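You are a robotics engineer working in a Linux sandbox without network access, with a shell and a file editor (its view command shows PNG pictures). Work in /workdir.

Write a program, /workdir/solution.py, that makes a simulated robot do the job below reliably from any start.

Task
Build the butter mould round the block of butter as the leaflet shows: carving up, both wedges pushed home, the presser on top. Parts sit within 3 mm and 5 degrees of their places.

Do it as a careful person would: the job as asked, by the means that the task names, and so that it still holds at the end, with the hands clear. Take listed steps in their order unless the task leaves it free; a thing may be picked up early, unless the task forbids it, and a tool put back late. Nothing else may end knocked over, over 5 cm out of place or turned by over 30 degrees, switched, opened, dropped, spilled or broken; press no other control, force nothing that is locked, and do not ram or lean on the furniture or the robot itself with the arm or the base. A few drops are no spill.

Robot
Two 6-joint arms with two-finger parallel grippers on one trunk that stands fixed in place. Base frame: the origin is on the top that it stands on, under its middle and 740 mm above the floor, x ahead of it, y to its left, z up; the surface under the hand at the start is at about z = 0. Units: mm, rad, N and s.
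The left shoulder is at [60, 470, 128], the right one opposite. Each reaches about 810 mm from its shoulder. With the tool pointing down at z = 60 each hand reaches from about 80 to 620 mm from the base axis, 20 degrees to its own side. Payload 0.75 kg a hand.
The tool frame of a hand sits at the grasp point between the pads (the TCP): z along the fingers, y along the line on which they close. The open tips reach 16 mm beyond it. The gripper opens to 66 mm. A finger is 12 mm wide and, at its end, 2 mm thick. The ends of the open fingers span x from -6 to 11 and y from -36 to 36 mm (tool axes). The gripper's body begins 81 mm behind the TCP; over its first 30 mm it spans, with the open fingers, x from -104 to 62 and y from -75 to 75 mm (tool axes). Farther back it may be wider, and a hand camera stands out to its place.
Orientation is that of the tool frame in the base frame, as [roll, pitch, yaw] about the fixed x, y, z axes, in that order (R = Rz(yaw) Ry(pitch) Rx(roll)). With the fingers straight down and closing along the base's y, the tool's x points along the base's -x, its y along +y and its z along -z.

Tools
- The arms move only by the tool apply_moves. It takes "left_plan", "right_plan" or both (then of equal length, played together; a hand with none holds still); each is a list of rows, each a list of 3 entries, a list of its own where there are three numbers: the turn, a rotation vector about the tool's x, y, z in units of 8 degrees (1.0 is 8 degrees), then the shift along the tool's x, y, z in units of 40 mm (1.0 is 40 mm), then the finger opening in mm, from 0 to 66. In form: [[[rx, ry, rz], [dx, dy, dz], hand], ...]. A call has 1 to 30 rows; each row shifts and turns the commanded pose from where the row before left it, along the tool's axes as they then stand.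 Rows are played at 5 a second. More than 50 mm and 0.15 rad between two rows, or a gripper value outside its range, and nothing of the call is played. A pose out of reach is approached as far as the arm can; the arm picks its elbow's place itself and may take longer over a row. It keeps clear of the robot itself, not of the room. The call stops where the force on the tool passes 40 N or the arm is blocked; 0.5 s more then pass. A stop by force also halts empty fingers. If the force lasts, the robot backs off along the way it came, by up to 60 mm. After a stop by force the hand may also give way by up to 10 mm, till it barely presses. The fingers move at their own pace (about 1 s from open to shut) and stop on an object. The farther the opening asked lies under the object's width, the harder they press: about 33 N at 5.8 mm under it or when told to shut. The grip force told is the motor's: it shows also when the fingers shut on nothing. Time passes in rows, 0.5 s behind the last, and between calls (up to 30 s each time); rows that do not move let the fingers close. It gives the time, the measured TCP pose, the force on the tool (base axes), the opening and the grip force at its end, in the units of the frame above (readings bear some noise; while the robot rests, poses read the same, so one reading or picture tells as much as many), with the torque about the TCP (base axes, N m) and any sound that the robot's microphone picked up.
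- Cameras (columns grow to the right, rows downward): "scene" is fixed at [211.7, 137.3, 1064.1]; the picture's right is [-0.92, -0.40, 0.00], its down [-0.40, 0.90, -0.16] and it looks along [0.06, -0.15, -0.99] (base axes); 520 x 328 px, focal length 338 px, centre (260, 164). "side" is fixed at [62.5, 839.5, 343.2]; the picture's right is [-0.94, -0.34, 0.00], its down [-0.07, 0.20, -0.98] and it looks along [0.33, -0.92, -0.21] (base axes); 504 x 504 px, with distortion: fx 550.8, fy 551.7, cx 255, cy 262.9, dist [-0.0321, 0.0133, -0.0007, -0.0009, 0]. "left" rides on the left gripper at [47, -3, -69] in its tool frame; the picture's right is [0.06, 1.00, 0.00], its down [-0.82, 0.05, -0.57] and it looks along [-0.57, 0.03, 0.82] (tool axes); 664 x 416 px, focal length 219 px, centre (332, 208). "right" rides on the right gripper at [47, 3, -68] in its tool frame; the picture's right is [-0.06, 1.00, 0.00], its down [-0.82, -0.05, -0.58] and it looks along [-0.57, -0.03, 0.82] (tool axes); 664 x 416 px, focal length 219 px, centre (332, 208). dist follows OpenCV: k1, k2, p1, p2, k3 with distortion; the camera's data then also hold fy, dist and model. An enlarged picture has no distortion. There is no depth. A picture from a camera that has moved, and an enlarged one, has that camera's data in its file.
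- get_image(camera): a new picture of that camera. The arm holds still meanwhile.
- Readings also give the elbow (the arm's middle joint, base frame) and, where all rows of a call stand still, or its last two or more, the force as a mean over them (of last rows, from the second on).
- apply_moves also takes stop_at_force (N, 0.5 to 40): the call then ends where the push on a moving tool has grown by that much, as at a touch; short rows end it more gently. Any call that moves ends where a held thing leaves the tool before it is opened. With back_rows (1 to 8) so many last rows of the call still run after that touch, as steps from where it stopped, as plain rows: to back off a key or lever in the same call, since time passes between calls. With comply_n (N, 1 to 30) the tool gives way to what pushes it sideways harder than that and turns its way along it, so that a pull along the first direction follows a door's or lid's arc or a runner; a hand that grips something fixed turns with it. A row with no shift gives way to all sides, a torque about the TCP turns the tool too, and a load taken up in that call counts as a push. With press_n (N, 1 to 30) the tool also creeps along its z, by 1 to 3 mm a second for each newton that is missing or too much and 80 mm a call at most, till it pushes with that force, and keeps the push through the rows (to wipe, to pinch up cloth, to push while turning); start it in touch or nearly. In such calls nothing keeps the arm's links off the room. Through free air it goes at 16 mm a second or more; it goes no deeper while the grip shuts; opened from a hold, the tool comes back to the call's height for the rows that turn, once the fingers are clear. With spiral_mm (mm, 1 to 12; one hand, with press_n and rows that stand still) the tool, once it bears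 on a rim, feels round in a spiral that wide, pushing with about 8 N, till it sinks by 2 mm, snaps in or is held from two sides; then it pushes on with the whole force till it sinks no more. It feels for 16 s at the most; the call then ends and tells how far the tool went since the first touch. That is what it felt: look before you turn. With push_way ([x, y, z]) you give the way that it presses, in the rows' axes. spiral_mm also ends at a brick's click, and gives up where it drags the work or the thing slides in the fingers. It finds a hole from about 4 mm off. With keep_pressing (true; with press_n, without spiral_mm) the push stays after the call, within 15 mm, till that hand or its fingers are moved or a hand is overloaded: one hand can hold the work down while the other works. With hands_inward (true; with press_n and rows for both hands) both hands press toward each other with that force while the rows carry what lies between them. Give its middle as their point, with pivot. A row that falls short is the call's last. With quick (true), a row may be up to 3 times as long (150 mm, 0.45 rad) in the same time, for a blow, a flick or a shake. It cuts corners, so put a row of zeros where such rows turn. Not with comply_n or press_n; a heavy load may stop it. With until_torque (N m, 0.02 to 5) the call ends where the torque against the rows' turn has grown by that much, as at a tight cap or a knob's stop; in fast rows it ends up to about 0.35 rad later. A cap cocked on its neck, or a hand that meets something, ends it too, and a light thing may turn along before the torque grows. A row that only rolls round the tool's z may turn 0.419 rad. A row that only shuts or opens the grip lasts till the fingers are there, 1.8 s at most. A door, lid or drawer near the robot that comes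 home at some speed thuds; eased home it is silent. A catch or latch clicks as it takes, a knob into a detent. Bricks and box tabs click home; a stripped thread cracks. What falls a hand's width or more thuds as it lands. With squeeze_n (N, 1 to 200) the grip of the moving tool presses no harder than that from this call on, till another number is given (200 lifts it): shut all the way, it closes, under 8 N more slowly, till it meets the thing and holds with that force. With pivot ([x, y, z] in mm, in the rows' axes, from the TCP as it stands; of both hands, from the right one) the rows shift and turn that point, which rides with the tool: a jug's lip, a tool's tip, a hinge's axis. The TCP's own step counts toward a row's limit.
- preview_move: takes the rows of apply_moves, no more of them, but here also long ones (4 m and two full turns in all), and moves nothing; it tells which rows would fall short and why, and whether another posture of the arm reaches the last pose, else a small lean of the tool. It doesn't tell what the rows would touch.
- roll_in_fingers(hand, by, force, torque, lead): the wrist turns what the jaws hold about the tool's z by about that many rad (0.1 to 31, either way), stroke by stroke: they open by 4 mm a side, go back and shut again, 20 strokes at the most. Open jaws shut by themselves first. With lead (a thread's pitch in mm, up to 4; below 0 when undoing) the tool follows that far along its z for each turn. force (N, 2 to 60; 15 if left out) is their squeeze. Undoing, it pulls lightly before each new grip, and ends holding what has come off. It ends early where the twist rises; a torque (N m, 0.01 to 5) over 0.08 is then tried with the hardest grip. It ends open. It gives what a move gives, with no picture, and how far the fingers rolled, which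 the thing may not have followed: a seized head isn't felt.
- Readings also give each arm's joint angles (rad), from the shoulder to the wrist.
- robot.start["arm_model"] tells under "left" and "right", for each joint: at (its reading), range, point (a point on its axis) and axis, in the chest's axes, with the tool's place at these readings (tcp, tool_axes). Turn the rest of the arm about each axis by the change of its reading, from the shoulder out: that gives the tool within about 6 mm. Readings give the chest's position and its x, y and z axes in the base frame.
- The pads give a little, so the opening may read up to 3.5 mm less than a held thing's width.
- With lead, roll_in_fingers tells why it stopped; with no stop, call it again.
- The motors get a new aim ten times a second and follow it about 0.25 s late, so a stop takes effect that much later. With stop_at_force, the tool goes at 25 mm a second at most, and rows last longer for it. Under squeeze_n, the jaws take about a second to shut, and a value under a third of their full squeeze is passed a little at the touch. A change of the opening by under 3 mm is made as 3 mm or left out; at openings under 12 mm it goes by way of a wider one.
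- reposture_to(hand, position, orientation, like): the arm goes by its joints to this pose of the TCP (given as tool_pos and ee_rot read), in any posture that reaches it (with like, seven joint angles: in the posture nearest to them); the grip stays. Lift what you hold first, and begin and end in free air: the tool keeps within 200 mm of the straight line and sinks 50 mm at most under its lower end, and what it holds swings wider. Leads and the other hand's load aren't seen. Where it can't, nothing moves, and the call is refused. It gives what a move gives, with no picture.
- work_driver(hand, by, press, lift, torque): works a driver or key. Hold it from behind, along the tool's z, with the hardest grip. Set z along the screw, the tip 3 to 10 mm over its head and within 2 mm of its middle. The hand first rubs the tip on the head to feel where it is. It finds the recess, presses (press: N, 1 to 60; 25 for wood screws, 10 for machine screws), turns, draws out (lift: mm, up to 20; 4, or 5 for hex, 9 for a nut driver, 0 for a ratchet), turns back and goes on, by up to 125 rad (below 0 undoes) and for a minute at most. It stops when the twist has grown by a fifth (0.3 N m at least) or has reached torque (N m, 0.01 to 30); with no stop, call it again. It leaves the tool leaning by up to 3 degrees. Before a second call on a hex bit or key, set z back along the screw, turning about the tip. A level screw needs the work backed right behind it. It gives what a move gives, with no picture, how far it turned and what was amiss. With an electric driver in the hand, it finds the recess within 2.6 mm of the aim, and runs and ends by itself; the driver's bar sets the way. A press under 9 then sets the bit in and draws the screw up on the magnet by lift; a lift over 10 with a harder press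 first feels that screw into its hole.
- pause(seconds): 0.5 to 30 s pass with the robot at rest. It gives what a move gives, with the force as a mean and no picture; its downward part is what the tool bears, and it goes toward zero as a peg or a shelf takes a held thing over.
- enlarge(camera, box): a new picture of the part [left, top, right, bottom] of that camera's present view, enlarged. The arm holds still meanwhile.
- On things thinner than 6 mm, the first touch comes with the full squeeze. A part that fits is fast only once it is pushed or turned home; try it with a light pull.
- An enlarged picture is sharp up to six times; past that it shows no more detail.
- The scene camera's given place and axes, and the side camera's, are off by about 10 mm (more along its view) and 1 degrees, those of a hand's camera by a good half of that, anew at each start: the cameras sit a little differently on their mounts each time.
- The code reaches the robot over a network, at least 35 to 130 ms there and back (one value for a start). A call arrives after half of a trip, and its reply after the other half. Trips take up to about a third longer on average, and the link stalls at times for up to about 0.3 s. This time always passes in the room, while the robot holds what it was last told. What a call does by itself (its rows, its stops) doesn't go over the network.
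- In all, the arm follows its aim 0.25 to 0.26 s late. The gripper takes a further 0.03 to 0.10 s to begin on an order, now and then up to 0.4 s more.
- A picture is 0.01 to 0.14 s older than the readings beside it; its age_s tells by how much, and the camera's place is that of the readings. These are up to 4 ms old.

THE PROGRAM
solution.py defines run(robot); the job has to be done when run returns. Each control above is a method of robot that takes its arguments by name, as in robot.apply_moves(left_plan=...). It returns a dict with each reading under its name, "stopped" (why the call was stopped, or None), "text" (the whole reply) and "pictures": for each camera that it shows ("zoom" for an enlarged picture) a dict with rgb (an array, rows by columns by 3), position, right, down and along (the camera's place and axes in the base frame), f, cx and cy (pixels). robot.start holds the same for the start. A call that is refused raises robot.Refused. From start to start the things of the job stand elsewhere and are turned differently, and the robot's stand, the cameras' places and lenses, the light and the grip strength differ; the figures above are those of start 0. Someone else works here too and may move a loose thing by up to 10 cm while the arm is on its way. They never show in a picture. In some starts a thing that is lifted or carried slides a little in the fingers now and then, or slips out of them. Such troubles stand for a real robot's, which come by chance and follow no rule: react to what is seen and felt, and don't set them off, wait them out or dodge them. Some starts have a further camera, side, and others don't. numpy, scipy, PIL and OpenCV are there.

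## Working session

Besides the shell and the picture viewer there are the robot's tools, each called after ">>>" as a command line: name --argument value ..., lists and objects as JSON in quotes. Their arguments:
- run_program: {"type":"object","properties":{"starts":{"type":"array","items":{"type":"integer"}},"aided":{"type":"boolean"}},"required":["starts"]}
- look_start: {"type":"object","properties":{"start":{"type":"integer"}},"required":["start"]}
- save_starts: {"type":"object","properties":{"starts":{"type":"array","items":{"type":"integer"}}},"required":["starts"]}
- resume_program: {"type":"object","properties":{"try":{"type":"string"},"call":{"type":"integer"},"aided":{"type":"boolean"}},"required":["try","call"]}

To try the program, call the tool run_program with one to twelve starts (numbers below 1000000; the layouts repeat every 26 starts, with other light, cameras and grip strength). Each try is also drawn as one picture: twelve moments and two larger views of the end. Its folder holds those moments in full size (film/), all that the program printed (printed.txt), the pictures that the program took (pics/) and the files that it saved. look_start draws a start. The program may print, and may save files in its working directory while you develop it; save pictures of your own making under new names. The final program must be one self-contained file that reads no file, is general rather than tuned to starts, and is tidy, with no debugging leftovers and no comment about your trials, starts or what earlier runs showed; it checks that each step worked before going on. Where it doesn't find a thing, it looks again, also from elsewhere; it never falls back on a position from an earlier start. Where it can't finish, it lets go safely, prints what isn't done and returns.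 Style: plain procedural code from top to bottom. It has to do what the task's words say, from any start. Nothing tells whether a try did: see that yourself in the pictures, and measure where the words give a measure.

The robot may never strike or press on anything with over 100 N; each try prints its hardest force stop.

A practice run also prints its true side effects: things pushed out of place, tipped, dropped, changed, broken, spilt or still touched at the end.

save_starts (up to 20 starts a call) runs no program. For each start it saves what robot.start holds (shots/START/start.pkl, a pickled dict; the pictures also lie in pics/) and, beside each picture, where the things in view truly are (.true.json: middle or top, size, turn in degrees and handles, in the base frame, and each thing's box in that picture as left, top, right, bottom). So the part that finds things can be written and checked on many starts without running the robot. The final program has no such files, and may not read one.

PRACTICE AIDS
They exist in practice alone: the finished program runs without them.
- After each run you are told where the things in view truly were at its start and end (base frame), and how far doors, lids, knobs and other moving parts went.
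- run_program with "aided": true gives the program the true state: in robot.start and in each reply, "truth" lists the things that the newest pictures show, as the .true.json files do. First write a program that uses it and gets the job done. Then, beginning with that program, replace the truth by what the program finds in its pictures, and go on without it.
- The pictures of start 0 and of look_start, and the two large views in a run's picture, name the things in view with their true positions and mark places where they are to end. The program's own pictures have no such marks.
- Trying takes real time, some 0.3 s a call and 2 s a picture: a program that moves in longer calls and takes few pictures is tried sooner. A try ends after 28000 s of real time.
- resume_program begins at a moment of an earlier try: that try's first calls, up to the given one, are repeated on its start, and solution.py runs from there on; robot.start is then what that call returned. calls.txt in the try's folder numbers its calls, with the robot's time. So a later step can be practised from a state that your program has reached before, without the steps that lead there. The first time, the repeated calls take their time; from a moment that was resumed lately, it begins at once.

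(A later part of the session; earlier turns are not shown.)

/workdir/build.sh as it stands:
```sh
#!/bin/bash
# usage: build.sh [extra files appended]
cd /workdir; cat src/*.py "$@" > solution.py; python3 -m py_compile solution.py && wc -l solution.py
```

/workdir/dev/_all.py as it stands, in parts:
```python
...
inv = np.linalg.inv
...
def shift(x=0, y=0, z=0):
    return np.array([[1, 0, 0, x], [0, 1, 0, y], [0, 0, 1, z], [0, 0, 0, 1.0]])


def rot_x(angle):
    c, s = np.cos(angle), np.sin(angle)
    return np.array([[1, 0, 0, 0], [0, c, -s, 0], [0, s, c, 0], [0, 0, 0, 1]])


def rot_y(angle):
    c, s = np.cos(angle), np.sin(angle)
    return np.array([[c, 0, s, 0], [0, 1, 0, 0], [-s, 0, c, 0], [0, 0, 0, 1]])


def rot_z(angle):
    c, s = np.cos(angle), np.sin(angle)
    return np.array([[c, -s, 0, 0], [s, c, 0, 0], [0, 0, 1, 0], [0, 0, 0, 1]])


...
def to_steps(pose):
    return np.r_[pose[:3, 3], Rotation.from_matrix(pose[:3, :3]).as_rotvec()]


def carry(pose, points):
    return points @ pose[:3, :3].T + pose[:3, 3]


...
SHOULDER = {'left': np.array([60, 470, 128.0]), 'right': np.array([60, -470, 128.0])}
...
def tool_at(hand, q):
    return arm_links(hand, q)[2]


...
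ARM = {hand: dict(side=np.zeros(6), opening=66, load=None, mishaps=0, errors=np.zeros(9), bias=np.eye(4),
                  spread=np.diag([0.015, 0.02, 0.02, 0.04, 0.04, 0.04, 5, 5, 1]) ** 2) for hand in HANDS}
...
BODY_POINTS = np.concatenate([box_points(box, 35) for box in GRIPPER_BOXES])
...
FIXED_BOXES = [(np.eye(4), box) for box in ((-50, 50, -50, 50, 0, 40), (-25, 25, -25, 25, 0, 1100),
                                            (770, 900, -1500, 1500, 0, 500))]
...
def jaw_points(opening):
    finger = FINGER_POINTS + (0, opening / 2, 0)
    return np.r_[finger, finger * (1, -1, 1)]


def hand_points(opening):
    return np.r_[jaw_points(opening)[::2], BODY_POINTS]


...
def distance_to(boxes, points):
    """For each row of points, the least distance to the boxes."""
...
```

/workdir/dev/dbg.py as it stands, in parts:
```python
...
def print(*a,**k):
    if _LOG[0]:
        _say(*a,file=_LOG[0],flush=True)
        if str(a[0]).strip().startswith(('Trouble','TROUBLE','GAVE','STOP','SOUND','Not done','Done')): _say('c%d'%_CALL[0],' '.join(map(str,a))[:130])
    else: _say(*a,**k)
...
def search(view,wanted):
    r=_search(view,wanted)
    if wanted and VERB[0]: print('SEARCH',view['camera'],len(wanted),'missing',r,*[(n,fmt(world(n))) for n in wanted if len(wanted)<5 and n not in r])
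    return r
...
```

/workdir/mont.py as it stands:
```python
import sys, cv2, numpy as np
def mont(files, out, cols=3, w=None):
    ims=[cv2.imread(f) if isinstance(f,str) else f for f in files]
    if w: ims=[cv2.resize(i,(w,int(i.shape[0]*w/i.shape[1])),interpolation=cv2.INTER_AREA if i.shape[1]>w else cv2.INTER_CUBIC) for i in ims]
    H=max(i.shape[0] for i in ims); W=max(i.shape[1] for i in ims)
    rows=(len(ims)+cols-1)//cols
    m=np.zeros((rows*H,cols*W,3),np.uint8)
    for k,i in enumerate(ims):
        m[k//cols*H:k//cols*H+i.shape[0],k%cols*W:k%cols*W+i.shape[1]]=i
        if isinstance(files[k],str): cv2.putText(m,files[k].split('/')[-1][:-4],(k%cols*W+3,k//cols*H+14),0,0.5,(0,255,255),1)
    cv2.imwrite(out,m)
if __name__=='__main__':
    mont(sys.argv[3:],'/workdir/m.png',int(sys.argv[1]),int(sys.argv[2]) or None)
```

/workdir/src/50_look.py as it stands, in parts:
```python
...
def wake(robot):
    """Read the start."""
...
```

>>> run_program --starts '[20,182,299,300,301,302,303,304,305,306,307,308]' --aided false

```text
start 20: the program ran to its end; ended at 1036 s after 637 calls; force stops 0; side effects: none; picture: runs/048_start20/film.png
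truly, at the start (base frame, mm): butter mould bed middle [360.0, 38.0, 32.0], turned 63.0 degrees; carved wheat plate middle [161.0, 21.0, 8.0], turned -88.0 degrees; block of cold butter middle [168.0, 340.0, 27.0], turned 40.0 degrees; grooved side board middle [383.0, 327.0, 61.0], turned -99.0 degrees; grooved side board middle [435.0, 319.0, 61.0], turned -99.0 degrees; end board middle [379.0, -234.0, 48.0], turned 13.0 degrees; end board middle [429.0, -222.0, 48.0], turned 13.0 degrees; wedge middle [424.0, -360.0, 57.0], turned -119.0 degrees; tie bar middle [193.0, -328.0, 8.0], turned 109.0 degrees; wedge middle [394.0, -414.0, 57.0], turned -119.0 degrees; tie bar middle [218.0, -433.0, 8.0], turned -178.0 degrees; presser middle [100.0, -125.0, 30.0], turned 4.0 degrees; short drying block middle [404.0, -228.0, 12.0], turned -77.0 degrees; wedge block middle [409.0, -387.0, 18.0], turned -119.0 degrees; long drying block middle [409.0, 323.0, 12.0], turned -99.0 degrees; leaflet middle [636.0, -108.0, 133.0], turned -94.0 degrees
truly, at the end (base frame, mm): butter mould bed middle [361.0, 37.0, 32.0], turned 63.0 degrees; carved wheat plate middle [360.0, 37.0, 26.0], turned 63.0 degrees; block of cold butter middle [360.0, 37.0, 55.0], turned 63.0 degrees; grooved side board middle [329.0, 53.0, 65.0], turned 63.0 degrees; grooved side board middle [393.0, 21.0, 65.0], turned -117.0 degrees; end board middle [332.0, -21.0, 58.0], turned -117.0 degrees; end board middle [390.0, 96.0, 58.0], turned 63.0 degrees; wedge middle [318.0, 58.0, 67.0], turned 63.0 degrees; tie bar middle [397.0, 109.0, 105.0], turned 63.0 degrees; wedge middle [404.0, 16.0, 67.0], turned -117.0 degrees; tie bar middle [325.0, -34.0, 105.0], turned -117.0 degrees; presser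 middle [360.0, 37.0, 107.0], turned -116.0 degrees; butter slab middle [199.0, 300.0, 3.0], turned -121.0 degrees; wedge block middle [407.0, -387.0, 18.0], turned -120.0 degrees; long drying block middle [407.0, 324.0, 12.0], turned -99.0 degrees; short drying block middle [401.0, -229.0, 12.0], turned -77.0 degrees
c637 Done: the mould is built.
real 1350 s, cpu 173 s seated 11 looks 98

start 182: the program ran to its end; ended at 1071 s after 734 calls; force stops 0; side effects: none; picture: runs/048_start182/film.png
truly, at the start (base frame, mm): butter mould bed middle [389.0, -16.0, 32.0], turned -59.0 degrees; carved wheat plate middle [198.0, 61.0, 8.0], turned -96.0 degrees; block of cold butter middle [175.0, 280.0, 28.0], turned -65.0 degrees; grooved side board middle [407.0, 301.0, 61.0], turned -89.0 degrees; grooved side board middle [459.0, 302.0, 61.0], turned -89.0 degrees; end board middle [432.0, -210.0, 48.0], turned -5.0 degrees; end board middle [484.0, -214.0, 48.0], turned -5.0 degrees; wedge middle [285.0, -218.0, 57.0], turned -55.0 degrees; tie bar middle [201.0, -389.0, 8.0], turned 84.0 degrees; wedge middle [320.0, -269.0, 57.0], turned -55.0 degrees; tie bar middle [123.0, -236.0, 8.0], turned 18.0 degrees; presser middle [225.0, -98.0, 30.0], turned 84.0 degrees; wedge block middle [303.0, -243.0, 18.0], turned -55.0 degrees; long drying block middle [433.0, 302.0, 12.0], turned -89.0 degrees; butter slab middle [208.0, 283.0, 3.0], turned -91.0 degrees; short drying block middle [458.0, -212.0, 12.0], turned -95.0 degrees
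truly, at the end (base frame, mm): butter mould bed middle [390.0, -16.0, 32.0], turned -59.0 degrees; carved wheat plate middle [391.0, -16.0, 26.0], turned -59.0 degrees; block of cold butter middle [390.0, -15.0, 55.0], turned -59.0 degrees; grooved side board middle [421.0, 3.0, 65.0], turned -59.0 degrees; grooved side board middle [360.0, -34.0, 65.0], turned 121.0 degrees; end board middle [424.0, -72.0, 58.0], turned 121.0 degrees; end board middle [357.0, 40.0, 58.0], turned -59.0 degrees; wedge middle [431.0, 9.0, 67.0], turned -59.0 degrees; tie bar middle [432.0, -84.0, 105.0], turned -59.0 degrees; wedge middle [349.0, -40.0, 67.0], turned 121.0 degrees; tie bar middle [350.0, 53.0, 105.0], turned 121.0 degrees; presser middle [390.0, -15.0, 107.0], turned 121.0 degrees; butter slab middle [208.0, 283.0, 3.0], turned -91.0 degrees; wedge block middle [300.0, -246.0, 18.0], turned -55.0 degrees; long drying block middle [431.0, 302.0, 12.0], turned -89.0 degrees
c392 Trouble: the wedge does not sit right
c734 Done: the mould is built.
real 1348 s, cpu 129 s seated 11 looks 108

start 299: the program ran to its end; ended at 850 s after 573 calls; force stops 0; side effects: none; picture: runs/048_start299/film.png
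truly, at the start (base frame, mm): butter mould bed middle [382.0, -30.0, 32.0], turned -74.0 degrees; carved wheat plate middle [121.0, 41.0, 8.0], turned 82.0 degrees; block of cold butter middle [71.0, 295.0, 22.0], turned 59.0 degrees; grooved side board middle [396.0, 254.0, 61.0], turned -94.0 degrees; grooved side board middle [448.0, 250.0, 61.0], turned -94.0 degrees; end board middle [385.0, -241.0, 48.0], turned 5.0 degrees; end board middle [437.0, -236.0, 48.0], turned 5.0 degrees; wedge middle [541.0, -363.0, 57.0], turned -95.0 degrees; tie bar middle [257.0, -499.0, 8.0], turned 39.0 degrees; wedge middle [536.0, -425.0, 57.0], turned -95.0 degrees; tie bar middle [223.0, -113.0, 8.0], turned 40.0 degrees; presser middle [202.0, -257.0, 30.0], turned 149.0 degrees; short drying block middle [411.0, -238.0, 12.0], turned -85.0 degrees; leaflet middle [606.0, -94.0, 133.0], turned -85.0 degrees; wedge block middle [538.0, -394.0, 18.0], turned -95.0 degrees; long drying block middle [422.0, 252.0, 12.0], turned -94.0 degrees
truly, at the end (base frame, mm): butter mould bed middle [383.0, -33.0, 32.0], turned -74.0 degrees; carved wheat plate middle [383.0, -32.0, 26.0], turned 106.0 degrees; block of cold butter middle [384.0, -33.0, 55.0], turned -75.0 degrees; grooved side board middle [349.0, -42.0, 65.0], turned 106.0 degrees; grooved side board middle [418.0, -23.0, 65.0], turned -74.0 degrees; end board middle [366.0, 30.0, 58.0], turned 106.0 degrees; end board middle [401.0, -95.0, 58.0], turned -74.0 degrees; wedge middle [429.0, -19.0, 67.0], turned -74.0 degrees; tie bar middle [406.0, -110.0, 105.0], turned -74.0 degrees; wedge middle [337.0, -45.0, 67.0], turned -74.0 degrees; tie bar middle [361.0, 45.0, 105.0], turned 105.0 degrees; presser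 middle [384.0, -33.0, 107.0], turned -74.0 degrees; butter slab middle [270.0, 320.0, 3.0], turned -90.0 degrees; long drying block middle [420.0, 253.0, 12.0], turned -94.0 degrees; short drying block middle [409.0, -239.0, 12.0], turned -84.0 degrees
c573 Done: the mould is built.
real 1081 s, cpu 96 s seated 11 looks 89

start 300: the program ran to its end; ended at 1047 s after 668 calls; force stops 0; side effects: none; picture: runs/048_start300/film.png
truly, at the start (base frame, mm): butter mould bed middle [407.0, -8.0, 32.0], turned 61.0 degrees; carved wheat plate middle [213.0, 84.0, 8.0], turned -22.0 degrees; block of cold butter middle [186.0, 340.0, 28.0], turned 123.0 degrees; grooved side board middle [358.0, 241.0, 61.0], turned -95.0 degrees; grooved side board middle [410.0, 237.0, 61.0], turned -95.0 degrees; end board middle [294.0, -260.0, 48.0], turned 16.0 degrees; end board middle [344.0, -246.0, 48.0], turned 16.0 degrees; wedge middle [435.0, -382.0, 57.0], turned -113.0 degrees; tie bar middle [181.0, -318.0, 8.0], turned 62.0 degrees; wedge middle [410.0, -439.0, 57.0], turned -113.0 degrees; tie bar middle [224.0, -418.0, 8.0], turned -163.0 degrees; presser middle [197.0, -118.0, 30.0], turned -79.0 degrees; short drying block middle [319.0, -253.0, 12.0], turned -74.0 degrees; long drying block middle [384.0, 239.0, 12.0], turned -95.0 degrees; wedge block middle [422.0, -410.0, 18.0], turned -113.0 degrees; butter slab middle [223.0, 343.0, 3.0], turned -83.0 degrees
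truly, at the end (base frame, mm): butter mould bed middle [408.0, -8.0, 32.0], turned 61.0 degrees; carved wheat plate middle [408.0, -8.0, 26.0], turned 61.0 degrees; block of cold butter middle [407.0, -9.0, 55.0], turned -119.0 degrees; grooved side board middle [439.0, -26.0, 65.0], turned -119.0 degrees; grooved side board middle [376.0, 9.0, 65.0], turned 61.0 degrees; end board middle [439.0, 48.0, 58.0], turned -119.0 degrees; end board middle [376.0, -66.0, 58.0], turned -119.0 degrees; wedge middle [449.0, -32.0, 67.0], turned -119.0 degrees; tie bar middle [447.0, 62.0, 105.0], turned 61.0 degrees; wedge middle [365.0, 14.0, 67.0], turned -119.0 degrees; tie bar middle [368.0, -79.0, 105.0], turned 61.0 degrees; presser middle [407.0, -9.0, 107.0], turned 61.0 degrees; butter slab middle [223.0, 343.0, 3.0], turned -83.0 degrees; wedge block middle [420.0, -410.0, 18.0], turned -113.0 degrees; short drying block middle [317.0, -254.0, 12.0], turned -74.0 degrees; long drying block middle [382.0, 240.0, 12.0], turned -95.0 degrees
c668 Done: the mould is built.
real 1312 s, cpu 128 s seated 11 looks 103

start 301: the program ran to its end; ended at 972 s after 652 calls; force stops 0; side effects: none; picture: runs/048_start301/film.png
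truly, at the start (base frame, mm): butter mould bed middle [333.0, -169.0, 32.0], turned 0.0 degrees; carved wheat plate middle [127.0, -13.0, 8.0], turned -11.0 degrees; block of cold butter middle [115.0, 273.0, 22.0], turned -101.0 degrees; grooved side board middle [348.0, 73.0, 61.0], turned -114.0 degrees; grooved side board middle [395.0, 51.0, 61.0], turned -114.0 degrees; end board middle [382.0, -322.0, 48.0], turned 5.0 degrees; end board middle [434.0, -317.0, 48.0], turned 5.0 degrees; wedge middle [380.0, -418.0, 57.0], turned -90.0 degrees; tie bar middle [307.0, -471.0, 8.0], turned 161.0 degrees; wedge middle [380.0, -480.0, 57.0], turned -90.0 degrees; tie bar middle [204.0, -568.0, 8.0], turned -69.0 degrees; presser middle [271.0, -305.0, 30.0], turned -7.0 degrees; butter slab middle [270.0, 270.0, 3.0], turned -90.0 degrees; wedge block middle [380.0, -449.0, 18.0], turned -90.0 degrees; short drying block middle [408.0, -320.0, 12.0], turned -85.0 degrees; leaflet middle [587.0, -172.0, 133.0], turned -91.0 degrees
truly, at the end (base frame, mm): butter mould bed middle [333.0, -168.0, 32.0], turned 0.0 degrees; carved wheat plate middle [333.0, -168.0, 26.0], turned 0.0 degrees; block of cold butter middle [333.0, -169.0, 55.0], turned 179.0 degrees; grooved side board middle [333.0, -133.0, 65.0], turned 0.0 degrees; grooved side board middle [333.0, -204.0, 65.0], turned 180.0 degrees; end board middle [398.0, -169.0, 58.0], turned 0.0 degrees; end board middle [268.0, -168.0, 58.0], turned 0.0 degrees; wedge middle [334.0, -121.0, 67.0], turned 0.0 degrees; tie bar middle [253.0, -168.0, 105.0], turned -180.0 degrees; wedge middle [333.0, -216.0, 67.0], turned 180.0 degrees; tie bar middle [414.0, -168.0, 105.0], turned 0.0 degrees; presser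 middle [333.0, -169.0, 107.0], turned 0.0 degrees; wedge block middle [378.0, -449.0, 18.0], turned -90.0 degrees; butter slab middle [270.0, 270.0, 3.0], turned -90.0 degrees; short drying block middle [405.0, -320.0, 12.0], turned -85.0 degrees
c509 Trouble: the tie bar is not where it was
c652 Done: the mould is built.
real 1241 s, cpu 147 s seated 11 looks 101

start 302: the program ran to its end; ended at 879 s after 586 calls; force stops 0; side effects: none; picture: runs/048_start302/film.png
truly, at the start (base frame, mm): butter mould bed middle [404.0, 36.0, 32.0], turned -13.0 degrees; carved wheat plate middle [221.0, 30.0, 8.0], turned 105.0 degrees; block of cold butter middle [230.0, 332.0, 28.0], turned -35.0 degrees; grooved side board middle [418.0, 253.0, 61.0], turned -83.0 degrees; grooved side board middle [470.0, 259.0, 61.0], turned -83.0 degrees; end board middle [270.0, -174.0, 48.0], turned -30.0 degrees; end board middle [315.0, -200.0, 48.0], turned -30.0 degrees; wedge middle [430.0, -376.0, 57.0], turned -103.0 degrees; tie bar middle [361.0, -341.0, 8.0], turned -179.0 degrees; wedge middle [417.0, -437.0, 57.0], turned -103.0 degrees; tie bar middle [233.0, -282.0, 8.0], turned -95.0 degrees; presser middle [211.0, -404.0, 30.0], turned -29.0 degrees; short drying block middle [293.0, -187.0, 12.0], turned -120.0 degrees; wedge block middle [424.0, -407.0, 18.0], turned -103.0 degrees; long drying block middle [444.0, 256.0, 12.0], turned -83.0 degrees; butter slab middle [267.0, 299.0, 3.0], turned -106.0 degrees
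truly, at the end (base frame, mm): butter mould bed middle [404.0, 35.0, 32.0], turned -13.0 degrees; carved wheat plate middle [404.0, 35.0, 26.0], turned -13.0 degrees; block of cold butter middle [404.0, 34.0, 55.0], turned 167.0 degrees; grooved side board middle [396.0, 0.0, 65.0], turned 167.0 degrees; grooved side board middle [412.0, 70.0, 65.0], turned -13.0 degrees; end board middle [340.0, 49.0, 58.0], turned -13.0 degrees; end board middle [468.0, 20.0, 58.0], turned 167.0 degrees; wedge middle [414.0, 82.0, 67.0], turned -13.0 degrees; tie bar middle [325.0, 52.0, 105.0], turned -12.0 degrees; wedge middle [394.0, -12.0, 67.0], turned -13.0 degrees; tie bar middle [482.0, 17.0, 105.0], turned -13.0 degrees; presser middle [404.0, 34.0, 107.0], turned 167.0 degrees; butter slab middle [267.0, 299.0, 3.0], turned -106.0 degrees; wedge block middle [421.0, -411.0, 18.0], turned -104.0 degrees; short drying block middle [292.0, -188.0, 12.0], turned -120.0 degrees
c586 Done: the mould is built.
real 1107 s, cpu 107 s seated 11 looks 93

start 303: the program ran to its end; ended at 1034 s after 610 calls; force stops 0; side effects: none; picture: runs/048_start303/film.png
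truly, at the start (base frame, mm): butter mould bed middle [294.0, 66.0, 32.0], turned 97.0 degrees; carved wheat plate middle [249.0, 263.0, 8.0], turned -105.0 degrees; block of cold butter middle [102.0, 234.0, 22.0], turned 82.0 degrees; grooved side board middle [419.0, 316.0, 61.0], turned -78.0 degrees; grooved side board middle [470.0, 327.0, 61.0], turned -78.0 degrees; end board middle [409.0, -136.0, 48.0], turned 11.0 degrees; end board middle [460.0, -126.0, 48.0], turned 11.0 degrees; wedge middle [442.0, -276.0, 57.0], turned -96.0 degrees; tie bar middle [78.0, -318.0, 8.0], turned 126.0 degrees; wedge middle [435.0, -337.0, 57.0], turned -96.0 degrees; tie bar middle [335.0, -264.0, 8.0], turned 150.0 degrees; presser middle [211.0, -134.0, 30.0], turned -29.0 degrees; short drying block middle [434.0, -131.0, 12.0], turned -79.0 degrees; wedge block middle [439.0, -307.0, 18.0], turned -96.0 degrees; long drying block middle [445.0, 321.0, 12.0], turned -78.0 degrees; butter slab middle [270.0, 420.0, 3.0], turned -90.0 degrees
truly, at the end (base frame, mm): butter mould bed middle [294.0, 65.0, 32.0], turned 97.0 degrees; carved wheat plate middle [295.0, 65.0, 26.0], turned -83.0 degrees; block of cold butter middle [294.0, 66.0, 55.0], turned 98.0 degrees; grooved side board middle [330.0, 70.0, 65.0], turned -83.0 degrees; grooved side board middle [259.0, 61.0, 65.0], turned 97.0 degrees; end board middle [303.0, 1.0, 58.0], turned -83.0 degrees; end board middle [287.0, 130.0, 58.0], turned 97.0 degrees; wedge middle [342.0, 72.0, 67.0], turned -83.0 degrees; tie bar middle [305.0, -15.0, 105.0], turned -83.0 degrees; wedge middle [247.0, 59.0, 67.0], turned -83.0 degrees; tie bar middle [285.0, 145.0, 105.0], turned -82.0 degrees; presser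 middle [294.0, 65.0, 107.0], turned 97.0 degrees; butter slab middle [270.0, 420.0, 3.0], turned -90.0 degrees; wedge block middle [437.0, -306.0, 18.0], turned -97.0 degrees; long drying block middle [441.0, 322.0, 12.0], turned -77.0 degrees
c610 Done: the mould is built.
real 1343 s, cpu 177 s seated 11 looks 95

start 304: the program ran to its end; ended at 910 s after 589 calls; force stops 0; side effects: none; picture: runs/048_start304/film.png
truly, at the start (base frame, mm): butter mould bed middle [394.0, -98.0, 32.0], turned 136.0 degrees; carved wheat plate middle [138.0, 24.0, 8.0], turned 148.0 degrees; block of cold butter middle [189.0, 319.0, 28.0], turned -167.0 degrees; grooved side board middle [383.0, 177.0, 61.0], turned -81.0 degrees; grooved side board middle [434.0, 186.0, 61.0], turned -81.0 degrees; end board middle [397.0, -335.0, 48.0], turned 2.0 degrees; end board middle [449.0, -334.0, 48.0], turned 2.0 degrees; wedge middle [414.0, -434.0, 57.0], turned -94.0 degrees; tie bar middle [252.0, -542.0, 8.0], turned -162.0 degrees; wedge middle [410.0, -496.0, 57.0], turned -94.0 degrees; tie bar middle [304.0, -301.0, 8.0], turned 172.0 degrees; presser middle [159.0, -311.0, 30.0], turned 28.0 degrees; butter slab middle [191.0, 276.0, 3.0], turned -109.0 degrees; short drying block middle [423.0, -335.0, 12.0], turned -88.0 degrees; long drying block middle [409.0, 181.0, 12.0], turned -81.0 degrees; wedge block middle [412.0, -465.0, 18.0], turned -94.0 degrees
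truly, at the end (base frame, mm): butter mould bed middle [395.0, -97.0, 32.0], turned 136.0 degrees; carved wheat plate middle [395.0, -97.0, 26.0], turned -44.0 degrees; block of cold butter middle [395.0, -98.0, 55.0], turned -44.0 degrees; grooved side board middle [370.0, -123.0, 65.0], turned 136.0 degrees; grooved side board middle [419.0, -71.0, 65.0], turned -44.0 degrees; end board middle [441.0, -143.0, 58.0], turned 136.0 degrees; end board middle [348.0, -52.0, 58.0], turned 136.0 degrees; wedge middle [429.0, -64.0, 67.0], turned -44.0 degrees; tie bar middle [338.0, -41.0, 105.0], turned -44.0 degrees; wedge middle [361.0, -132.0, 67.0], turned -44.0 degrees; tie bar middle [451.0, -153.0, 105.0], turned 136.0 degrees; presser middle [395.0, -97.0, 107.0], turned 136.0 degrees; wedge block middle [410.0, -466.0, 18.0], turned -94.0 degrees; butter slab middle [191.0, 276.0, 3.0], turned -109.0 degrees; short drying block middle [423.0, -336.0, 12.0], turned -89.0 degrees
c589 Done: the mould is built.
real 1177 s, cpu 127 s seated 11 looks 94

start 305: the program ran to its end; ended at 873 s after 574 calls; force stops 0; side effects: none; picture: runs/048_start305/film.png
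truly, at the start (base frame, mm): butter mould bed middle [221.0, 56.0, 32.0], turned 157.0 degrees; carved wheat plate middle [242.0, 303.0, 8.0], turned -85.0 degrees; block of cold butter middle [107.0, 252.0, 22.0], turned -84.0 degrees; grooved side board middle [453.0, 374.0, 61.0], turned -89.0 degrees; grooved side board middle [505.0, 375.0, 61.0], turned -89.0 degrees; end board middle [387.0, -60.0, 48.0], turned 10.0 degrees; end board middle [439.0, -51.0, 48.0], turned 10.0 degrees; wedge middle [320.0, -276.0, 57.0], turned -82.0 degrees; tie bar middle [423.0, -280.0, 8.0], turned -175.0 degrees; wedge middle [328.0, -338.0, 57.0], turned -82.0 degrees; tie bar middle [528.0, -163.0, 8.0], turned -75.0 degrees; presser middle [417.0, 177.0, 30.0], turned 92.0 degrees; short drying block middle [413.0, -55.0, 12.0], turned -80.0 degrees; wedge block middle [324.0, -307.0, 18.0], turned -82.0 degrees; long drying block middle [479.0, 374.0, 12.0], turned -89.0 degrees; leaflet middle [652.0, 166.0, 133.0], turned -86.0 degrees
truly, at the end (base frame, mm): butter mould bed middle [221.0, 57.0, 32.0], turned 157.0 degrees; carved wheat plate middle [221.0, 57.0, 26.0], turned -23.0 degrees; block of cold butter middle [221.0, 58.0, 55.0], turned -23.0 degrees; grooved side board middle [235.0, 90.0, 65.0], turned -23.0 degrees; grooved side board middle [207.0, 23.0, 65.0], turned 157.0 degrees; end board middle [281.0, 32.0, 58.0], turned -23.0 degrees; end board middle [161.0, 82.0, 58.0], turned -23.0 degrees; wedge middle [204.0, 12.0, 67.0], turned 157.0 degrees; tie bar middle [148.0, 88.0, 105.0], turned -22.0 degrees; wedge middle [240.0, 101.0, 67.0], turned -23.0 degrees; tie bar middle [296.0, 26.0, 105.0], turned -23.0 degrees; presser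 middle [222.0, 56.0, 107.0], turned 157.0 degrees; butter slab middle [270.0, 470.0, 3.0], turned -90.0 degrees; wedge block middle [321.0, -311.0, 18.0], turned -82.0 degrees; long drying block middle [476.0, 374.0, 12.0], turned -89.0 degrees
c574 Done: the mould is built.
real 1082 s, cpu 97 s seated 11 looks 88

start 306: the program ran to its end; ended at 1442 s after 861 calls; force stops 0; side effects: none; picture: runs/048_start306/film.png
truly, at the start (base frame, mm): butter mould bed middle [360.0, 38.0, 32.0], turned 63.0 degrees; carved wheat plate middle [161.0, 21.0, 8.0], turned -88.0 degrees; block of cold butter middle [168.0, 340.0, 27.0], turned 40.0 degrees; grooved side board middle [383.0, 327.0, 61.0], turned -99.0 degrees; grooved side board middle [435.0, 319.0, 61.0], turned -99.0 degrees; end board middle [379.0, -234.0, 48.0], turned 13.0 degrees; end board middle [429.0, -222.0, 48.0], turned 13.0 degrees; wedge middle [424.0, -360.0, 57.0], turned -119.0 degrees; tie bar middle [193.0, -328.0, 8.0], turned 109.0 degrees; wedge middle [394.0, -414.0, 57.0], turned -119.0 degrees; tie bar middle [218.0, -433.0, 8.0], turned -178.0 degrees; presser middle [100.0, -125.0, 30.0], turned 4.0 degrees; short drying block middle [404.0, -228.0, 12.0], turned -77.0 degrees; long drying block middle [409.0, 323.0, 12.0], turned -99.0 degrees; butter slab middle [199.0, 300.0, 3.0], turned -121.0 degrees; wedge block middle [409.0, -387.0, 18.0], turned -119.0 degrees
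truly, at the end (base frame, mm): butter mould bed middle [361.0, 38.0, 32.0], turned 63.0 degrees; carved wheat plate middle [361.0, 38.0, 26.0], turned 63.0 degrees; block of cold butter middle [361.0, 38.0, 55.0], turned -116.0 degrees; grooved side board middle [393.0, 21.0, 65.0], turned -117.0 degrees; grooved side board middle [328.0, 54.0, 65.0], turned 63.0 degrees; end board middle [332.0, -21.0, 58.0], turned 63.0 degrees; end board middle [390.0, 96.0, 58.0], turned 63.0 degrees; wedge middle [317.0, 59.0, 67.0], turned -117.0 degrees; tie bar middle [324.0, -34.0, 105.0], turned 63.0 degrees; wedge middle [404.0, 17.0, 67.0], turned 63.0 degrees; tie bar middle [397.0, 110.0, 105.0], turned -116.0 degrees; presser middle [360.0, 39.0, 107.0], turned -117.0 degrees; butter slab middle [199.0, 300.0, 3.0], turned -121.0 degrees; wedge block middle [406.0, -389.0, 18.0], turned -119.0 degrees; long drying block middle [406.0, 324.0, 12.0], turned -99.0 degrees; short drying block middle [402.0, -229.0, 12.0], turned -76.0 degrees
c87 Trouble: the butter and the mould do not look as expected
c107 Trouble: the butter and the mould do not look as expected
c127 Trouble: the butter and the mould do not look as expected
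c129   SOUND 129 thud
c129   STOP 129 stopped in row 8 (left hand): the held thing left the tool; the commanded pose is now the measured one | t: 215.6 left_
c129 Trouble: the butter slipped out of the left hand
c565   SOUND 565 thud
c565   STOP 565 stopped in row 29 (right hand): the held thing left the tool; the commanded pose is now the measured one | t: 956.4 lef
c565 Trouble: the tie bar slipped out of the right hand
c661 Trouble: the tie bar is not where it was
c738   STOP 738 stopped in row 7 (right hand): the held thing left the tool; the commanded pose is now the measured one | t: 1264.6 lef
c738 Trouble: the presser slipped out of the right hand
c861 Done: the mould is built.
real 1727 s, cpu 258 s seated 11 looks 107

start 307: the program ran to its end; ended at 1012 s after 654 calls; force stops 0; side effects: none; picture: runs/048_start307/film.png
truly, at the start (base frame, mm): butter mould bed middle [254.0, -39.0, 32.0], turned -87.0 degrees; carved wheat plate middle [383.0, -104.0, 8.0], turned 77.0 degrees; block of cold butter middle [40.0, 216.0, 26.0], turned 79.0 degrees; grooved side board middle [339.0, 219.0, 61.0], turned -109.0 degrees; grooved side board middle [389.0, 202.0, 61.0], turned -109.0 degrees; end board middle [264.0, -252.0, 48.0], turned 3.0 degrees; end board middle [316.0, -249.0, 48.0], turned 3.0 degrees; wedge middle [373.0, -392.0, 57.0], turned -83.0 degrees; tie bar middle [239.0, -394.0, 8.0], turned 78.0 degrees; wedge middle [381.0, -453.0, 57.0], turned -83.0 degrees; tie bar middle [442.0, -291.0, 8.0], turned 178.0 degrees; presser middle [138.0, -254.0, 30.0], turned -7.0 degrees; wedge block middle [377.0, -423.0, 18.0], turned -83.0 degrees; short drying block middle [290.0, -251.0, 12.0], turned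 -87.0 degrees; long drying block middle [364.0, 211.0, 12.0], turned -109.0 degrees; butter slab middle [97.0, 267.0, 3.0], turned -67.0 degrees
truly, at the end (base frame, mm): butter mould bed middle [253.0, -40.0, 32.0], turned -86.0 degrees; carved wheat plate middle [254.0, -40.0, 26.0], turned 94.0 degrees; block of cold butter middle [255.0, -39.0, 55.0], turned 93.0 degrees; grooved side board middle [289.0, -38.0, 65.0], turned -86.0 degrees; grooved side board middle [218.0, -42.0, 65.0], turned 94.0 degrees; end board middle [258.0, -104.0, 58.0], turned 93.0 degrees; end board middle [250.0, 25.0, 58.0], turned -86.0 degrees; wedge middle [206.0, -43.0, 67.0], turned 94.0 degrees; tie bar middle [258.0, -120.0, 105.0], turned 94.0 degrees; wedge middle [301.0, -37.0, 67.0], turned -86.0 degrees; tie bar middle [248.0, 41.0, 105.0], turned -87.0 degrees; presser middle [253.0, -40.0, 107.0], turned 94.0 degrees; wedge block middle [374.0, -423.0, 18.0], turned -83.0 degrees; short drying block middle [289.0, -252.0, 12.0], turned -88.0 degrees; butter slab middle [97.0, 267.0, 3.0], turned -67.0 degrees; long drying block middle [361.0, 212.0, 12.0], turned -108.0 degrees
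c259   STOP 259 stopped in row 5 (right hand): the held thing left the tool; the commanded pose is now the measured one | t: 379.0 left
c259 Trouble: the end board slipped out of the right hand
c654 Done: the mould is built.
real 1250 s, cpu 121 s seated 11 looks 98

start 308: the program ran to its end; ended at 985 s after 652 calls; force stops 0; side effects: none; picture: runs/048_start308/film.png
truly, at the start (base frame, mm): butter mould bed middle [395.0, -43.0, 32.0], turned 106.0 degrees; carved wheat plate middle [234.0, -62.0, 8.0], turned -84.0 degrees; block of cold butter middle [169.0, 303.0, 26.0], turned -147.0 degrees; grooved side board middle [389.0, 198.0, 61.0], turned -85.0 degrees; grooved side board middle [441.0, 203.0, 61.0], turned -85.0 degrees; end board middle [390.0, -301.0, 48.0], turned -2.0 degrees; end board middle [442.0, -303.0, 48.0], turned -2.0 degrees; wedge middle [346.0, -407.0, 57.0], turned -111.0 degrees; tie bar middle [213.0, -539.0, 8.0], turned 156.0 degrees; wedge middle [324.0, -465.0, 57.0], turned -111.0 degrees; tie bar middle [453.0, -570.0, 8.0], turned 66.0 degrees; presser middle [184.0, -236.0, 30.0], turned -110.0 degrees; short drying block middle [416.0, -302.0, 12.0], turned -92.0 degrees; wedge block middle [335.0, -436.0, 18.0], turned -111.0 degrees; long drying block middle [415.0, 201.0, 12.0], turned -85.0 degrees; butter slab middle [221.0, 236.0, 3.0], turned -107.0 degrees
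truly, at the end (base frame, mm): butter mould bed middle [395.0, -43.0, 32.0], turned 106.0 degrees; carved wheat plate middle [395.0, -42.0, 26.0], turned 106.0 degrees; block of cold butter middle [394.0, -43.0, 55.0], turned 106.0 degrees; grooved side board middle [361.0, -52.0, 65.0], turned 106.0 degrees; grooved side board middle [430.0, -32.0, 65.0], turned -74.0 degrees; end board middle [377.0, 20.0, 58.0], turned 106.0 degrees; end board middle [414.0, -105.0, 58.0], turned -74.0 degrees; wedge middle [349.0, -57.0, 67.0], turned -74.0 degrees; tie bar middle [417.0, -119.0, 105.0], turned 106.0 degrees; wedge middle [441.0, -28.0, 67.0], turned -74.0 degrees; tie bar middle [373.0, 35.0, 105.0], turned -74.0 degrees; presser middle [396.0, -42.0, 107.0], turned -74.0 degrees; wedge block middle [331.0, -439.0, 18.0], turned -111.0 degrees; butter slab middle [221.0, 236.0, 3.0], turned -107.0 degrees; short drying block middle [413.0, -303.0, 12.0], turned -92.0 degrees
c511 Trouble: neither hand can take the tie bar
c652 Done: the mould is built.
real 1226 s, cpu 118 s seated 11 looks 92
```

```bash
cd /workdir; grep -h MOUNT runs/048*/log.txt | sort -k3 | head -6; grep -n -B8 -A2 "butter and the mould" runs/048_start306/log.txt | cut -c1-210 | head -40; echo; grep -n -B4 -A6 "neither hand" runs/048_start308/log.txt | cut -c1-200
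```

```text
MOUNT left 0.79 [-14.7  -3.1   9.5]
MOUNT left 0.87 [-12.9  -3.4  -0.3]
MOUNT left 0.88 [2.8 3.  2.4]
MOUNT right 0.89 [  4.1   2.3 -10. ]
MOUNT right 0.89 [-6.8 -0.7  0.6]
MOUNT right 0.90 [-11.3   4.3   6. ]
12-      misfit 1.1 0.2 [0.4 -0.5 0.0|0.3 0.0 -0.4]
13-  look006 c64  0.98 v0.92,0.92 go 0.5+1 0.5+0
14-      misfit 1.2 0.2 [0.3 -0.4 -0.1|0.0 0.1 -0.6]
15-PLAN c64 butter left 6.3 at[-12.  -0.  33.] z[ 0.8 -0.2 -0.6] x[ 0.6 -0.   0.8] 38s
16-  look007 c70  0.94 v0.94 l[-0.9 -0.6 -1.1|0.1 -0.0 -0.0] go
17-  look008 c72  0.83 v0.83 go 1.2-0
18-  look009 c76  0.89 v0.89 go 1.7-1 1.8-1 1.2-0
19-  look010 c87 FAILED 0.21 v0.42,0.68 / 0.28 v0.47,0.71 / 0.26 v0.46,0.70 l[-0.0 0.0 0.0|-0.0 -0.0 -0.0] r[-0.0 -0.0 0.0|0.0 0.0 -0.0] g[0.0 0.0 0.0|0.0 0.0 0.0] go 2.2+0 0.4-0 2.9-2
20:Trouble: the butter and the mould do not look as expected
21-SEARCH scene camera 1 missing [] ('slab', '[198.2 302.7 -0.0|-0.0 -0.0 -121.7]')
22-PLAN c101 butter left 0.6 at[-11.  -0.  33.] z[ 0.8 -0.2 -0.6] x[0.6 0.  0.8] 0s
23-  look011 c107 FAILED 0.13 v0.36,0.69 / 0.23 v0.47,0.67 / 0.13 v0.34,0.67 l[0.0 0.0 0.0|0.0 0.0 0.0] r[0.0 0.0 0.0|-0.0 0.0 0.0] g[0.0 0.0 0.0|0.0 0.0 0.0] go
24:Trouble: the butter and the mould do not look as expected
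25-PLAN c121 butter left 0.6 at[-11.  -0.  33.] z[ 0.8 -0.2 -0.6] x[0.6 0.  0.8] 0s
26-  look012 c127 FAILED 0.05 v0.24,0.71 / 0.15 v0.25,0.71 / 0.16 v0.15,0.72 l[-0.0 0.0 -0.0|0.0 0.0 -0.0] r[-0.0 0.0 0.0|-0.0 0.0 -0.0] g[0.0 0.0 0.0|0.0 0.0 0.0] go
27:Trouble: the butter and the mould do not look as expected
28-  SOUND 129 thud
29-  STOP 129 stopped in row 8 (left hand): the held thing left the tool; the commanded pose is now the measured one | t: 215.6 left_tool_pos: [271.4, 437.3, 309.1] left_ee_rot: [-3.04, -0.11, -2.976] left_wris

129-      misfit 1.9 0.3 [-1.5 -0.7 0.0|-0.2 0.3 0.5]
130-  look075 c511  0.83 v0.93,0.89 go 0.2+1 1.9-3
131-      misfit 1.1 0.5 [-0.8 0.3 -0.1|0.9 0.2 0.5]
132-PLAN c511 none for ['tie bar 1'] 4s
133:Trouble: neither hand can take the tie bar
134-LOSTAT tie bar 1 [208.2 -539.7 0.0|0.0 -0.0 -114.4] from [0.0 0.0 -2000.0|0.0 0.0 -90.0]
135-SEARCH scene camera 2 missing [] ('leaflet', '[663.4 -59.2 0.0|0.0 -0.0 -90.1]') ('slab', '[219.4 234.1 -0.0|-0.0 -0.0 -107.6]')
136-LOCATE c539 tie bar 1 0.90 3 [ 208.5 -539.8    8.1] yaw -114 tilt 1 z 0..16 6s
137-LOCATE c563 tie bar 1 0.95 4 [ 208.5 -539.8    7.6] yaw -114 tilt 0 z 0..15 4s
138-PLAN c563 tie bar 1 right 9.8 at[-0. -0.  8.] z[-0. -0. -1.] x[ 1. -0.  0.] 6s
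139-  look076 c567  0.62 v0.62 / 0.62 v0.62 / 0.61 v0.61 r[0.4 1.2 0.4|-0.1 -0.1 -0.0] go
```

```bash
cd /workdir; python3 mont.py 1 1100 runs/048_start306/d01[012].jpg; sed -n 1,2p runs/048_start306/log.txt; sed -n 30,40p runs/048_start306/log.txt | cut -c1-200
```

```text
MOUNT left 0.87 [-12.9  -3.4  -0.3]
MOUNT right 0.89 [  4.1   2.3 -10. ]
Trouble: the butter slipped out of the left hand
LOSTAT butter [281.7 426.4 268.2|60.7 -19.0 -147.9] from [169.8 342.3 5.3|6.0 -7.5 -140.2]
LOCATE c158 butter 0.97 3 [353.8 464.5  24.6] yaw 10 tilt 4 z 0..49 7s
LOCATE c182 butter 0.87 4 [354.3 465.3  22.4] yaw -170 tilt 0 z 0..44 10s
PLAN c182 butter left 0.3 at[ 0. -0. 33.] z[-0.2 -0.  -1. ] x[ 1.   0.  -0.2] 11s
  look013 c186  0.97 v0.92 l[-1.1 -0.6 -0.7|0.2 -0.0 -0.2] go 1.0-1
  look014 c188  0.97 v0.95 go 0.7+0
  look015 c190  0.97 v0.92 go 0.5-1
  look016 c201  0.95 v0.95,0.93 l[-0.2 -1.1 -0.3|-0.2 0.1 -0.1] r[-2.6 -0.3 0.5|0.0 -0.2 0.3] g[-0.1 0.2 -0.4|0.2 -0.3 -0.1] go 0.9+0 3.8-3
  look017 c209  0.97 v0.96,0.92 go 1.8+0 1.0-2 2.7-2 1.4+1 1.1+2 0.4-2
      misfit 0.6 1.7 [-0.2 -0.3 -1.6|0.1 -0.0 -0.2]
```

View /workdir/m.png

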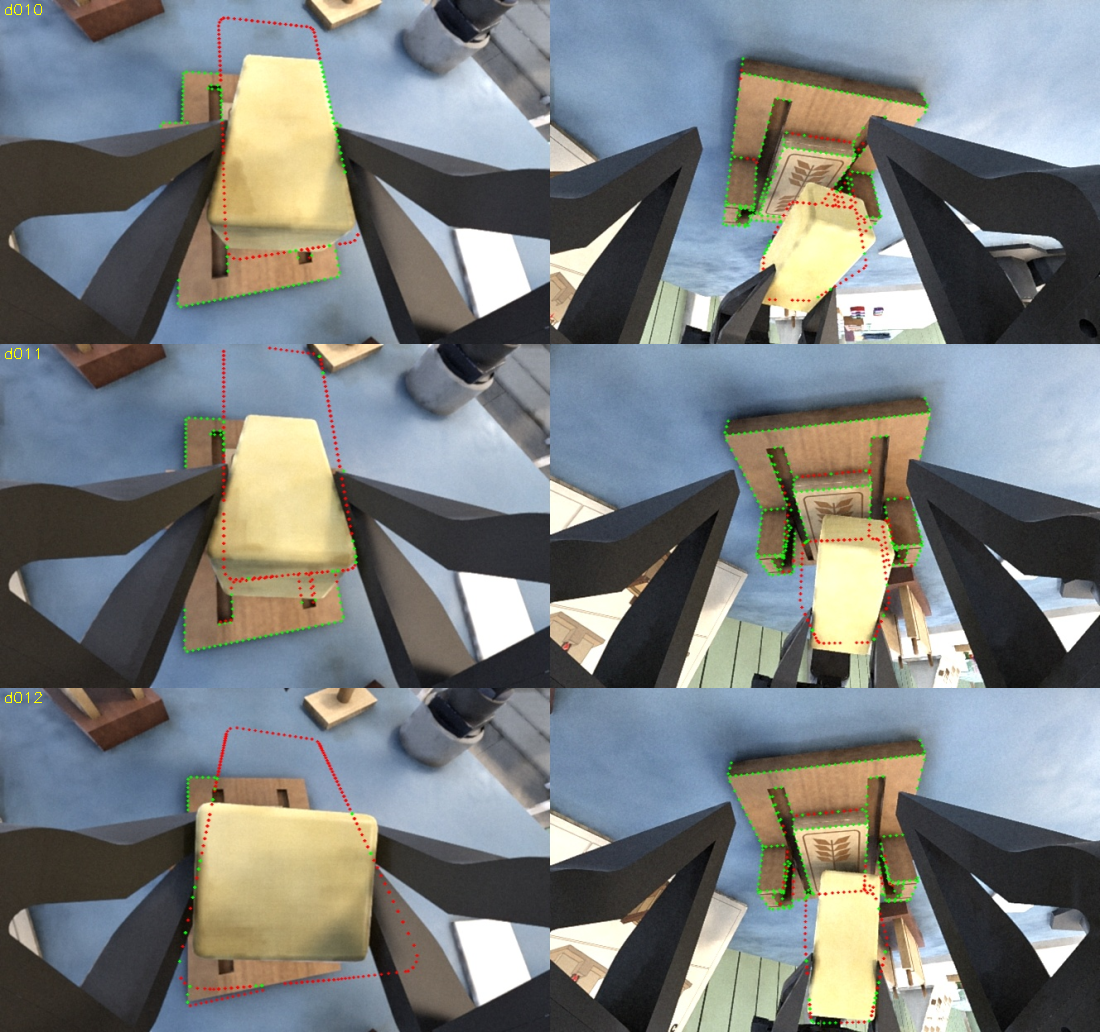

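```bash
cd /workdir; python3 - <<'E'
import glob,re
for f in sorted(glob.glob('runs/0[34][03478]_*/log.txt')):
    if f[5:8] in('034','030','043','038','047'): continue
    L=open(f).read().split('\n')
    for i,l in enumerate(L):
        m=re.match(r'PLAN c\d+ butter (\w+) ([\d.]+) at\[ *(-?[\d.]+) +(-?[\d.]+) +(-?[\d.]+) *\] (z\[.*?\])',l)
        if m:
            nxt=[x for x in L[i+1:i+9] if ' g[' in x or 'slipped' in x][:1]
            g=re.search(r'g\[.*?\]',nxt[0]).group(0) if nxt and ' g[' in nxt[0] else (nxt or ['-'])[0][:40]
            if abs(float(m[3]))>1 or float(m[2])>2 or 'slip' in g: print(f[5:-8],m[1],m[2],m[3],m[5],m[6],'FROM' in l,g)
            break
E
```

```text
033_start131 left 2.3 -0. 33. z[ 0.5 -0.1 -0.9] False Trouble: the butter slipped out of the l
037_start183 left 2.0 -6. 33. z[ 0.2 -0.1 -1. ] False g[-0.3 -0.0 3.5|-4.4 -1.4 -0.2]
040_start208 left 0.9 6. 33. z[ 0.3  0.  -0.9] False g[0.9 0.1 -0.7|0.2 -0.5 0.1]
040_start209 left 3.2 -6. 33. z[ 0.3 -0.2 -0.9] False g[-3.2 0.2 5.0|-10.4 -17.0 0.5]
044_start235 left 3.3 -6. 33. z[ 0.3 -0.2 -0.9] False g[-6.3 -0.2 5.0|-1.6 -4.1 1.3]
044_start243 left 3.1 12. 33. z[-0.6  0.  -0.8] False g[0.6 0.1 1.4|-0.1 -3.2 0.0]
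048_start20 left 6.1 -6. 33. z[ 0.8 -0.2 -0.6] False g[-1.5 0.2 0.5|-4.8 0.8 0.4]
048_start301 right 5.4 6. 33. z[-0.8 -0.1 -0.6] False g[0.1 -0.3 0.3|-0.9 -0.4 0.4]
048_start306 left 6.3 -12. 33. z[ 0.8 -0.2 -0.6] False g[0.0 0.0 0.0|0.0 0.0 0.0]
```

```bash
cd /workdir; cat > dev/foot.py <<'E'


def run(robot):
    wake(robot)
    hand='right'; said=0
    now=tool_at(hand,ARM[hand]['q'])
    def rows_to(poses,opening):
        rows=[];a=now
        for b in poses:
            s=to_steps(inv(a)@b); rows.append([(s[3:]/np.radians(8)).tolist(),(s[:3]/40).tolist(),opening]); a=b
        return rows
    for bearing in (-25,20):
      for opening,z,turn,lean,cant in ((26,21,90,0,0),(38,21,90,0,0),(66,21,90,0,0),(66,46,90,0,0),(66,46,90,40,0),(66,46,90,0,12),(38,21,0,0,0),(38,21,180,0,0)):
        def pose(r,zz=z): return shift(*SHOULDER[hand][:2])@rot_z(np.radians(bearing))@shift(r,0,zz)@rot_x(np.radians(lean))@rot_y(np.radians(-cant))@rot_z(np.radians(turn))@rot_y(np.pi)
        rs=np.arange(226,116,-4)
        rep=robot.preview_move(**{hand+'_plan':rows_to([pose(300,200),pose(260)]+[pose(r) for r in rs],opening)})
        if said<1: print(rep['text'][:900]); said+=1
        import re
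        m=re.search(r'rows? (\d+)',rep['text'])
        pts=hand_points(opening); mine=[r for r in rs if min(distance_to(FIXED_BOXES,carry(pose(r),jaw_points(opening))[None])[0]+2,distance_to(FIXED_BOXES,carry(pose(r),BODY_POINTS)[None])[0]-8)>=2]
        k=int(m[1])-3 if m else None
        print(bearing,opening,z,turn,lean,cant,'first short r',rs[k] if k is not None and k>=0 else k,'my least',min(mine,default=None),rep['text'][-110:].replace('\n',' ') if k is None or k<0 else '')
E
./build.sh dev/foot.py
```

```text
2168 solution.py
```

>>> run_program --starts '[308]' --aided true

```text
start 308: the program ran to its end; ended at 2 s after 16 calls; force stops 0; side effects: none; picture: runs/049_start308/film.png
truly, at the start (base frame, mm): butter mould bed middle [395.0, -43.0, 32.0], turned 106.0 degrees; carved wheat plate middle [234.0, -62.0, 8.0], turned -84.0 degrees; block of cold butter middle [169.0, 303.0, 26.0], turned -147.0 degrees; grooved side board middle [389.0, 198.0, 61.0], turned -85.0 degrees; grooved side board middle [441.0, 203.0, 61.0], turned -85.0 degrees; end board middle [390.0, -301.0, 48.0], turned -2.0 degrees; end board middle [442.0, -303.0, 48.0], turned -2.0 degrees; wedge middle [346.0, -407.0, 57.0], turned -111.0 degrees; tie bar middle [213.0, -539.0, 8.0], turned 156.0 degrees; wedge middle [324.0, -465.0, 57.0], turned -111.0 degrees; tie bar middle [453.0, -570.0, 8.0], turned 66.0 degrees; presser middle [184.0, -236.0, 30.0], turned -110.0 degrees; short drying block middle [416.0, -302.0, 12.0], turned -92.0 degrees; wedge block middle [335.0, -436.0, 18.0], turned -111.0 degrees; long drying block middle [415.0, 201.0, 12.0], turned -85.0 degrees; butter slab middle [221.0, 236.0, 3.0], turned -107.0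 degrees
truly, at the end (base frame, mm): butter mould bed middle [395.0, -43.0, 32.0], turned 106.0 degrees; carved wheat plate middle [234.0, -62.0, 8.0], turned -84.0 degrees; block of cold butter middle [169.0, 303.0, 26.0], turned -147.0 degrees; grooved side board middle [389.0, 198.0, 61.0], turned -85.0 degrees; grooved side board middle [441.0, 203.0, 61.0], turned -85.0 degrees; end board middle [390.0, -301.0, 48.0], turned -2.0 degrees; end board middle [442.0, -303.0, 48.0], turned -2.0 degrees; wedge middle [346.0, -407.0, 57.0], turned -111.0 degrees; tie bar middle [213.0, -539.0, 8.0], turned 156.0 degrees; wedge middle [324.0, -465.0, 57.0], turned -111.0 degrees; tie bar middle [453.0, -570.0, 8.0], turned 66.0 degrees; presser middle [184.0, -236.0, 30.0], turned -110.0 degrees; short drying block middle [416.0, -302.0, 12.0], turned -92.0 degrees; wedge block middle [335.0, -436.0, 18.0], turned -111.0 degrees; long drying block middle [415.0, 201.0, 12.0], turned -85.0 degrees; butter slab middle [221.0, 236.0, 3.0], turned -107.0 degrees
right hand would fall short: row 17, 18, 19, 20, 21, 22, 23, 24, 25, 26, 27, 28, 29, 30 (row 17: the arm would meet the robot's body; short by 7.0 mm and 0.0 rad; no clear posture reaches the last pose from here)
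-25 26 21 90 0 0 first short r 170 my least 166 
-25 38 21 90 0 0 first short r 170 my least 170 
-25 66 21 90 0 0 first short r 170 my least 186 
-25 66 46 90 0 0 first short r 170 my least 182 
-25 66 46 90 40 0 first short r 170 my least 186 
-25 66 46 90 0 12 first short r 178 my least 198 
-25 38 21 0 0 0 first short r 130 my least 198 
-25 38 21 180 0 0 first short r -2 my least 178 eaches the last pose from here; it does with the tool turned by [0.489, 0.175, 0.017] rad about the base axes)
20 26 21 90 0 0 first short r 166 my least 166 
20 38 21 90 0 0 first short r 166 my least 174 
20 66 21 90 0 0 first short r 166 my least 186 
20 66 46 90 0 0 first short r 166 my least 178 
20 66 46 90 40 0 first short r 162 my least 190 
20 66 46 90 0 12 first short r 174 my least 198 
20 38 21 0 0 0 first short r 130 my least 198 
20 38 21 180 0 0 first short r -2 my least 178 reaches the last pose from here; it does with the tool turned by [-0.471, 0.227, 0.0] rad about the base axes)
```

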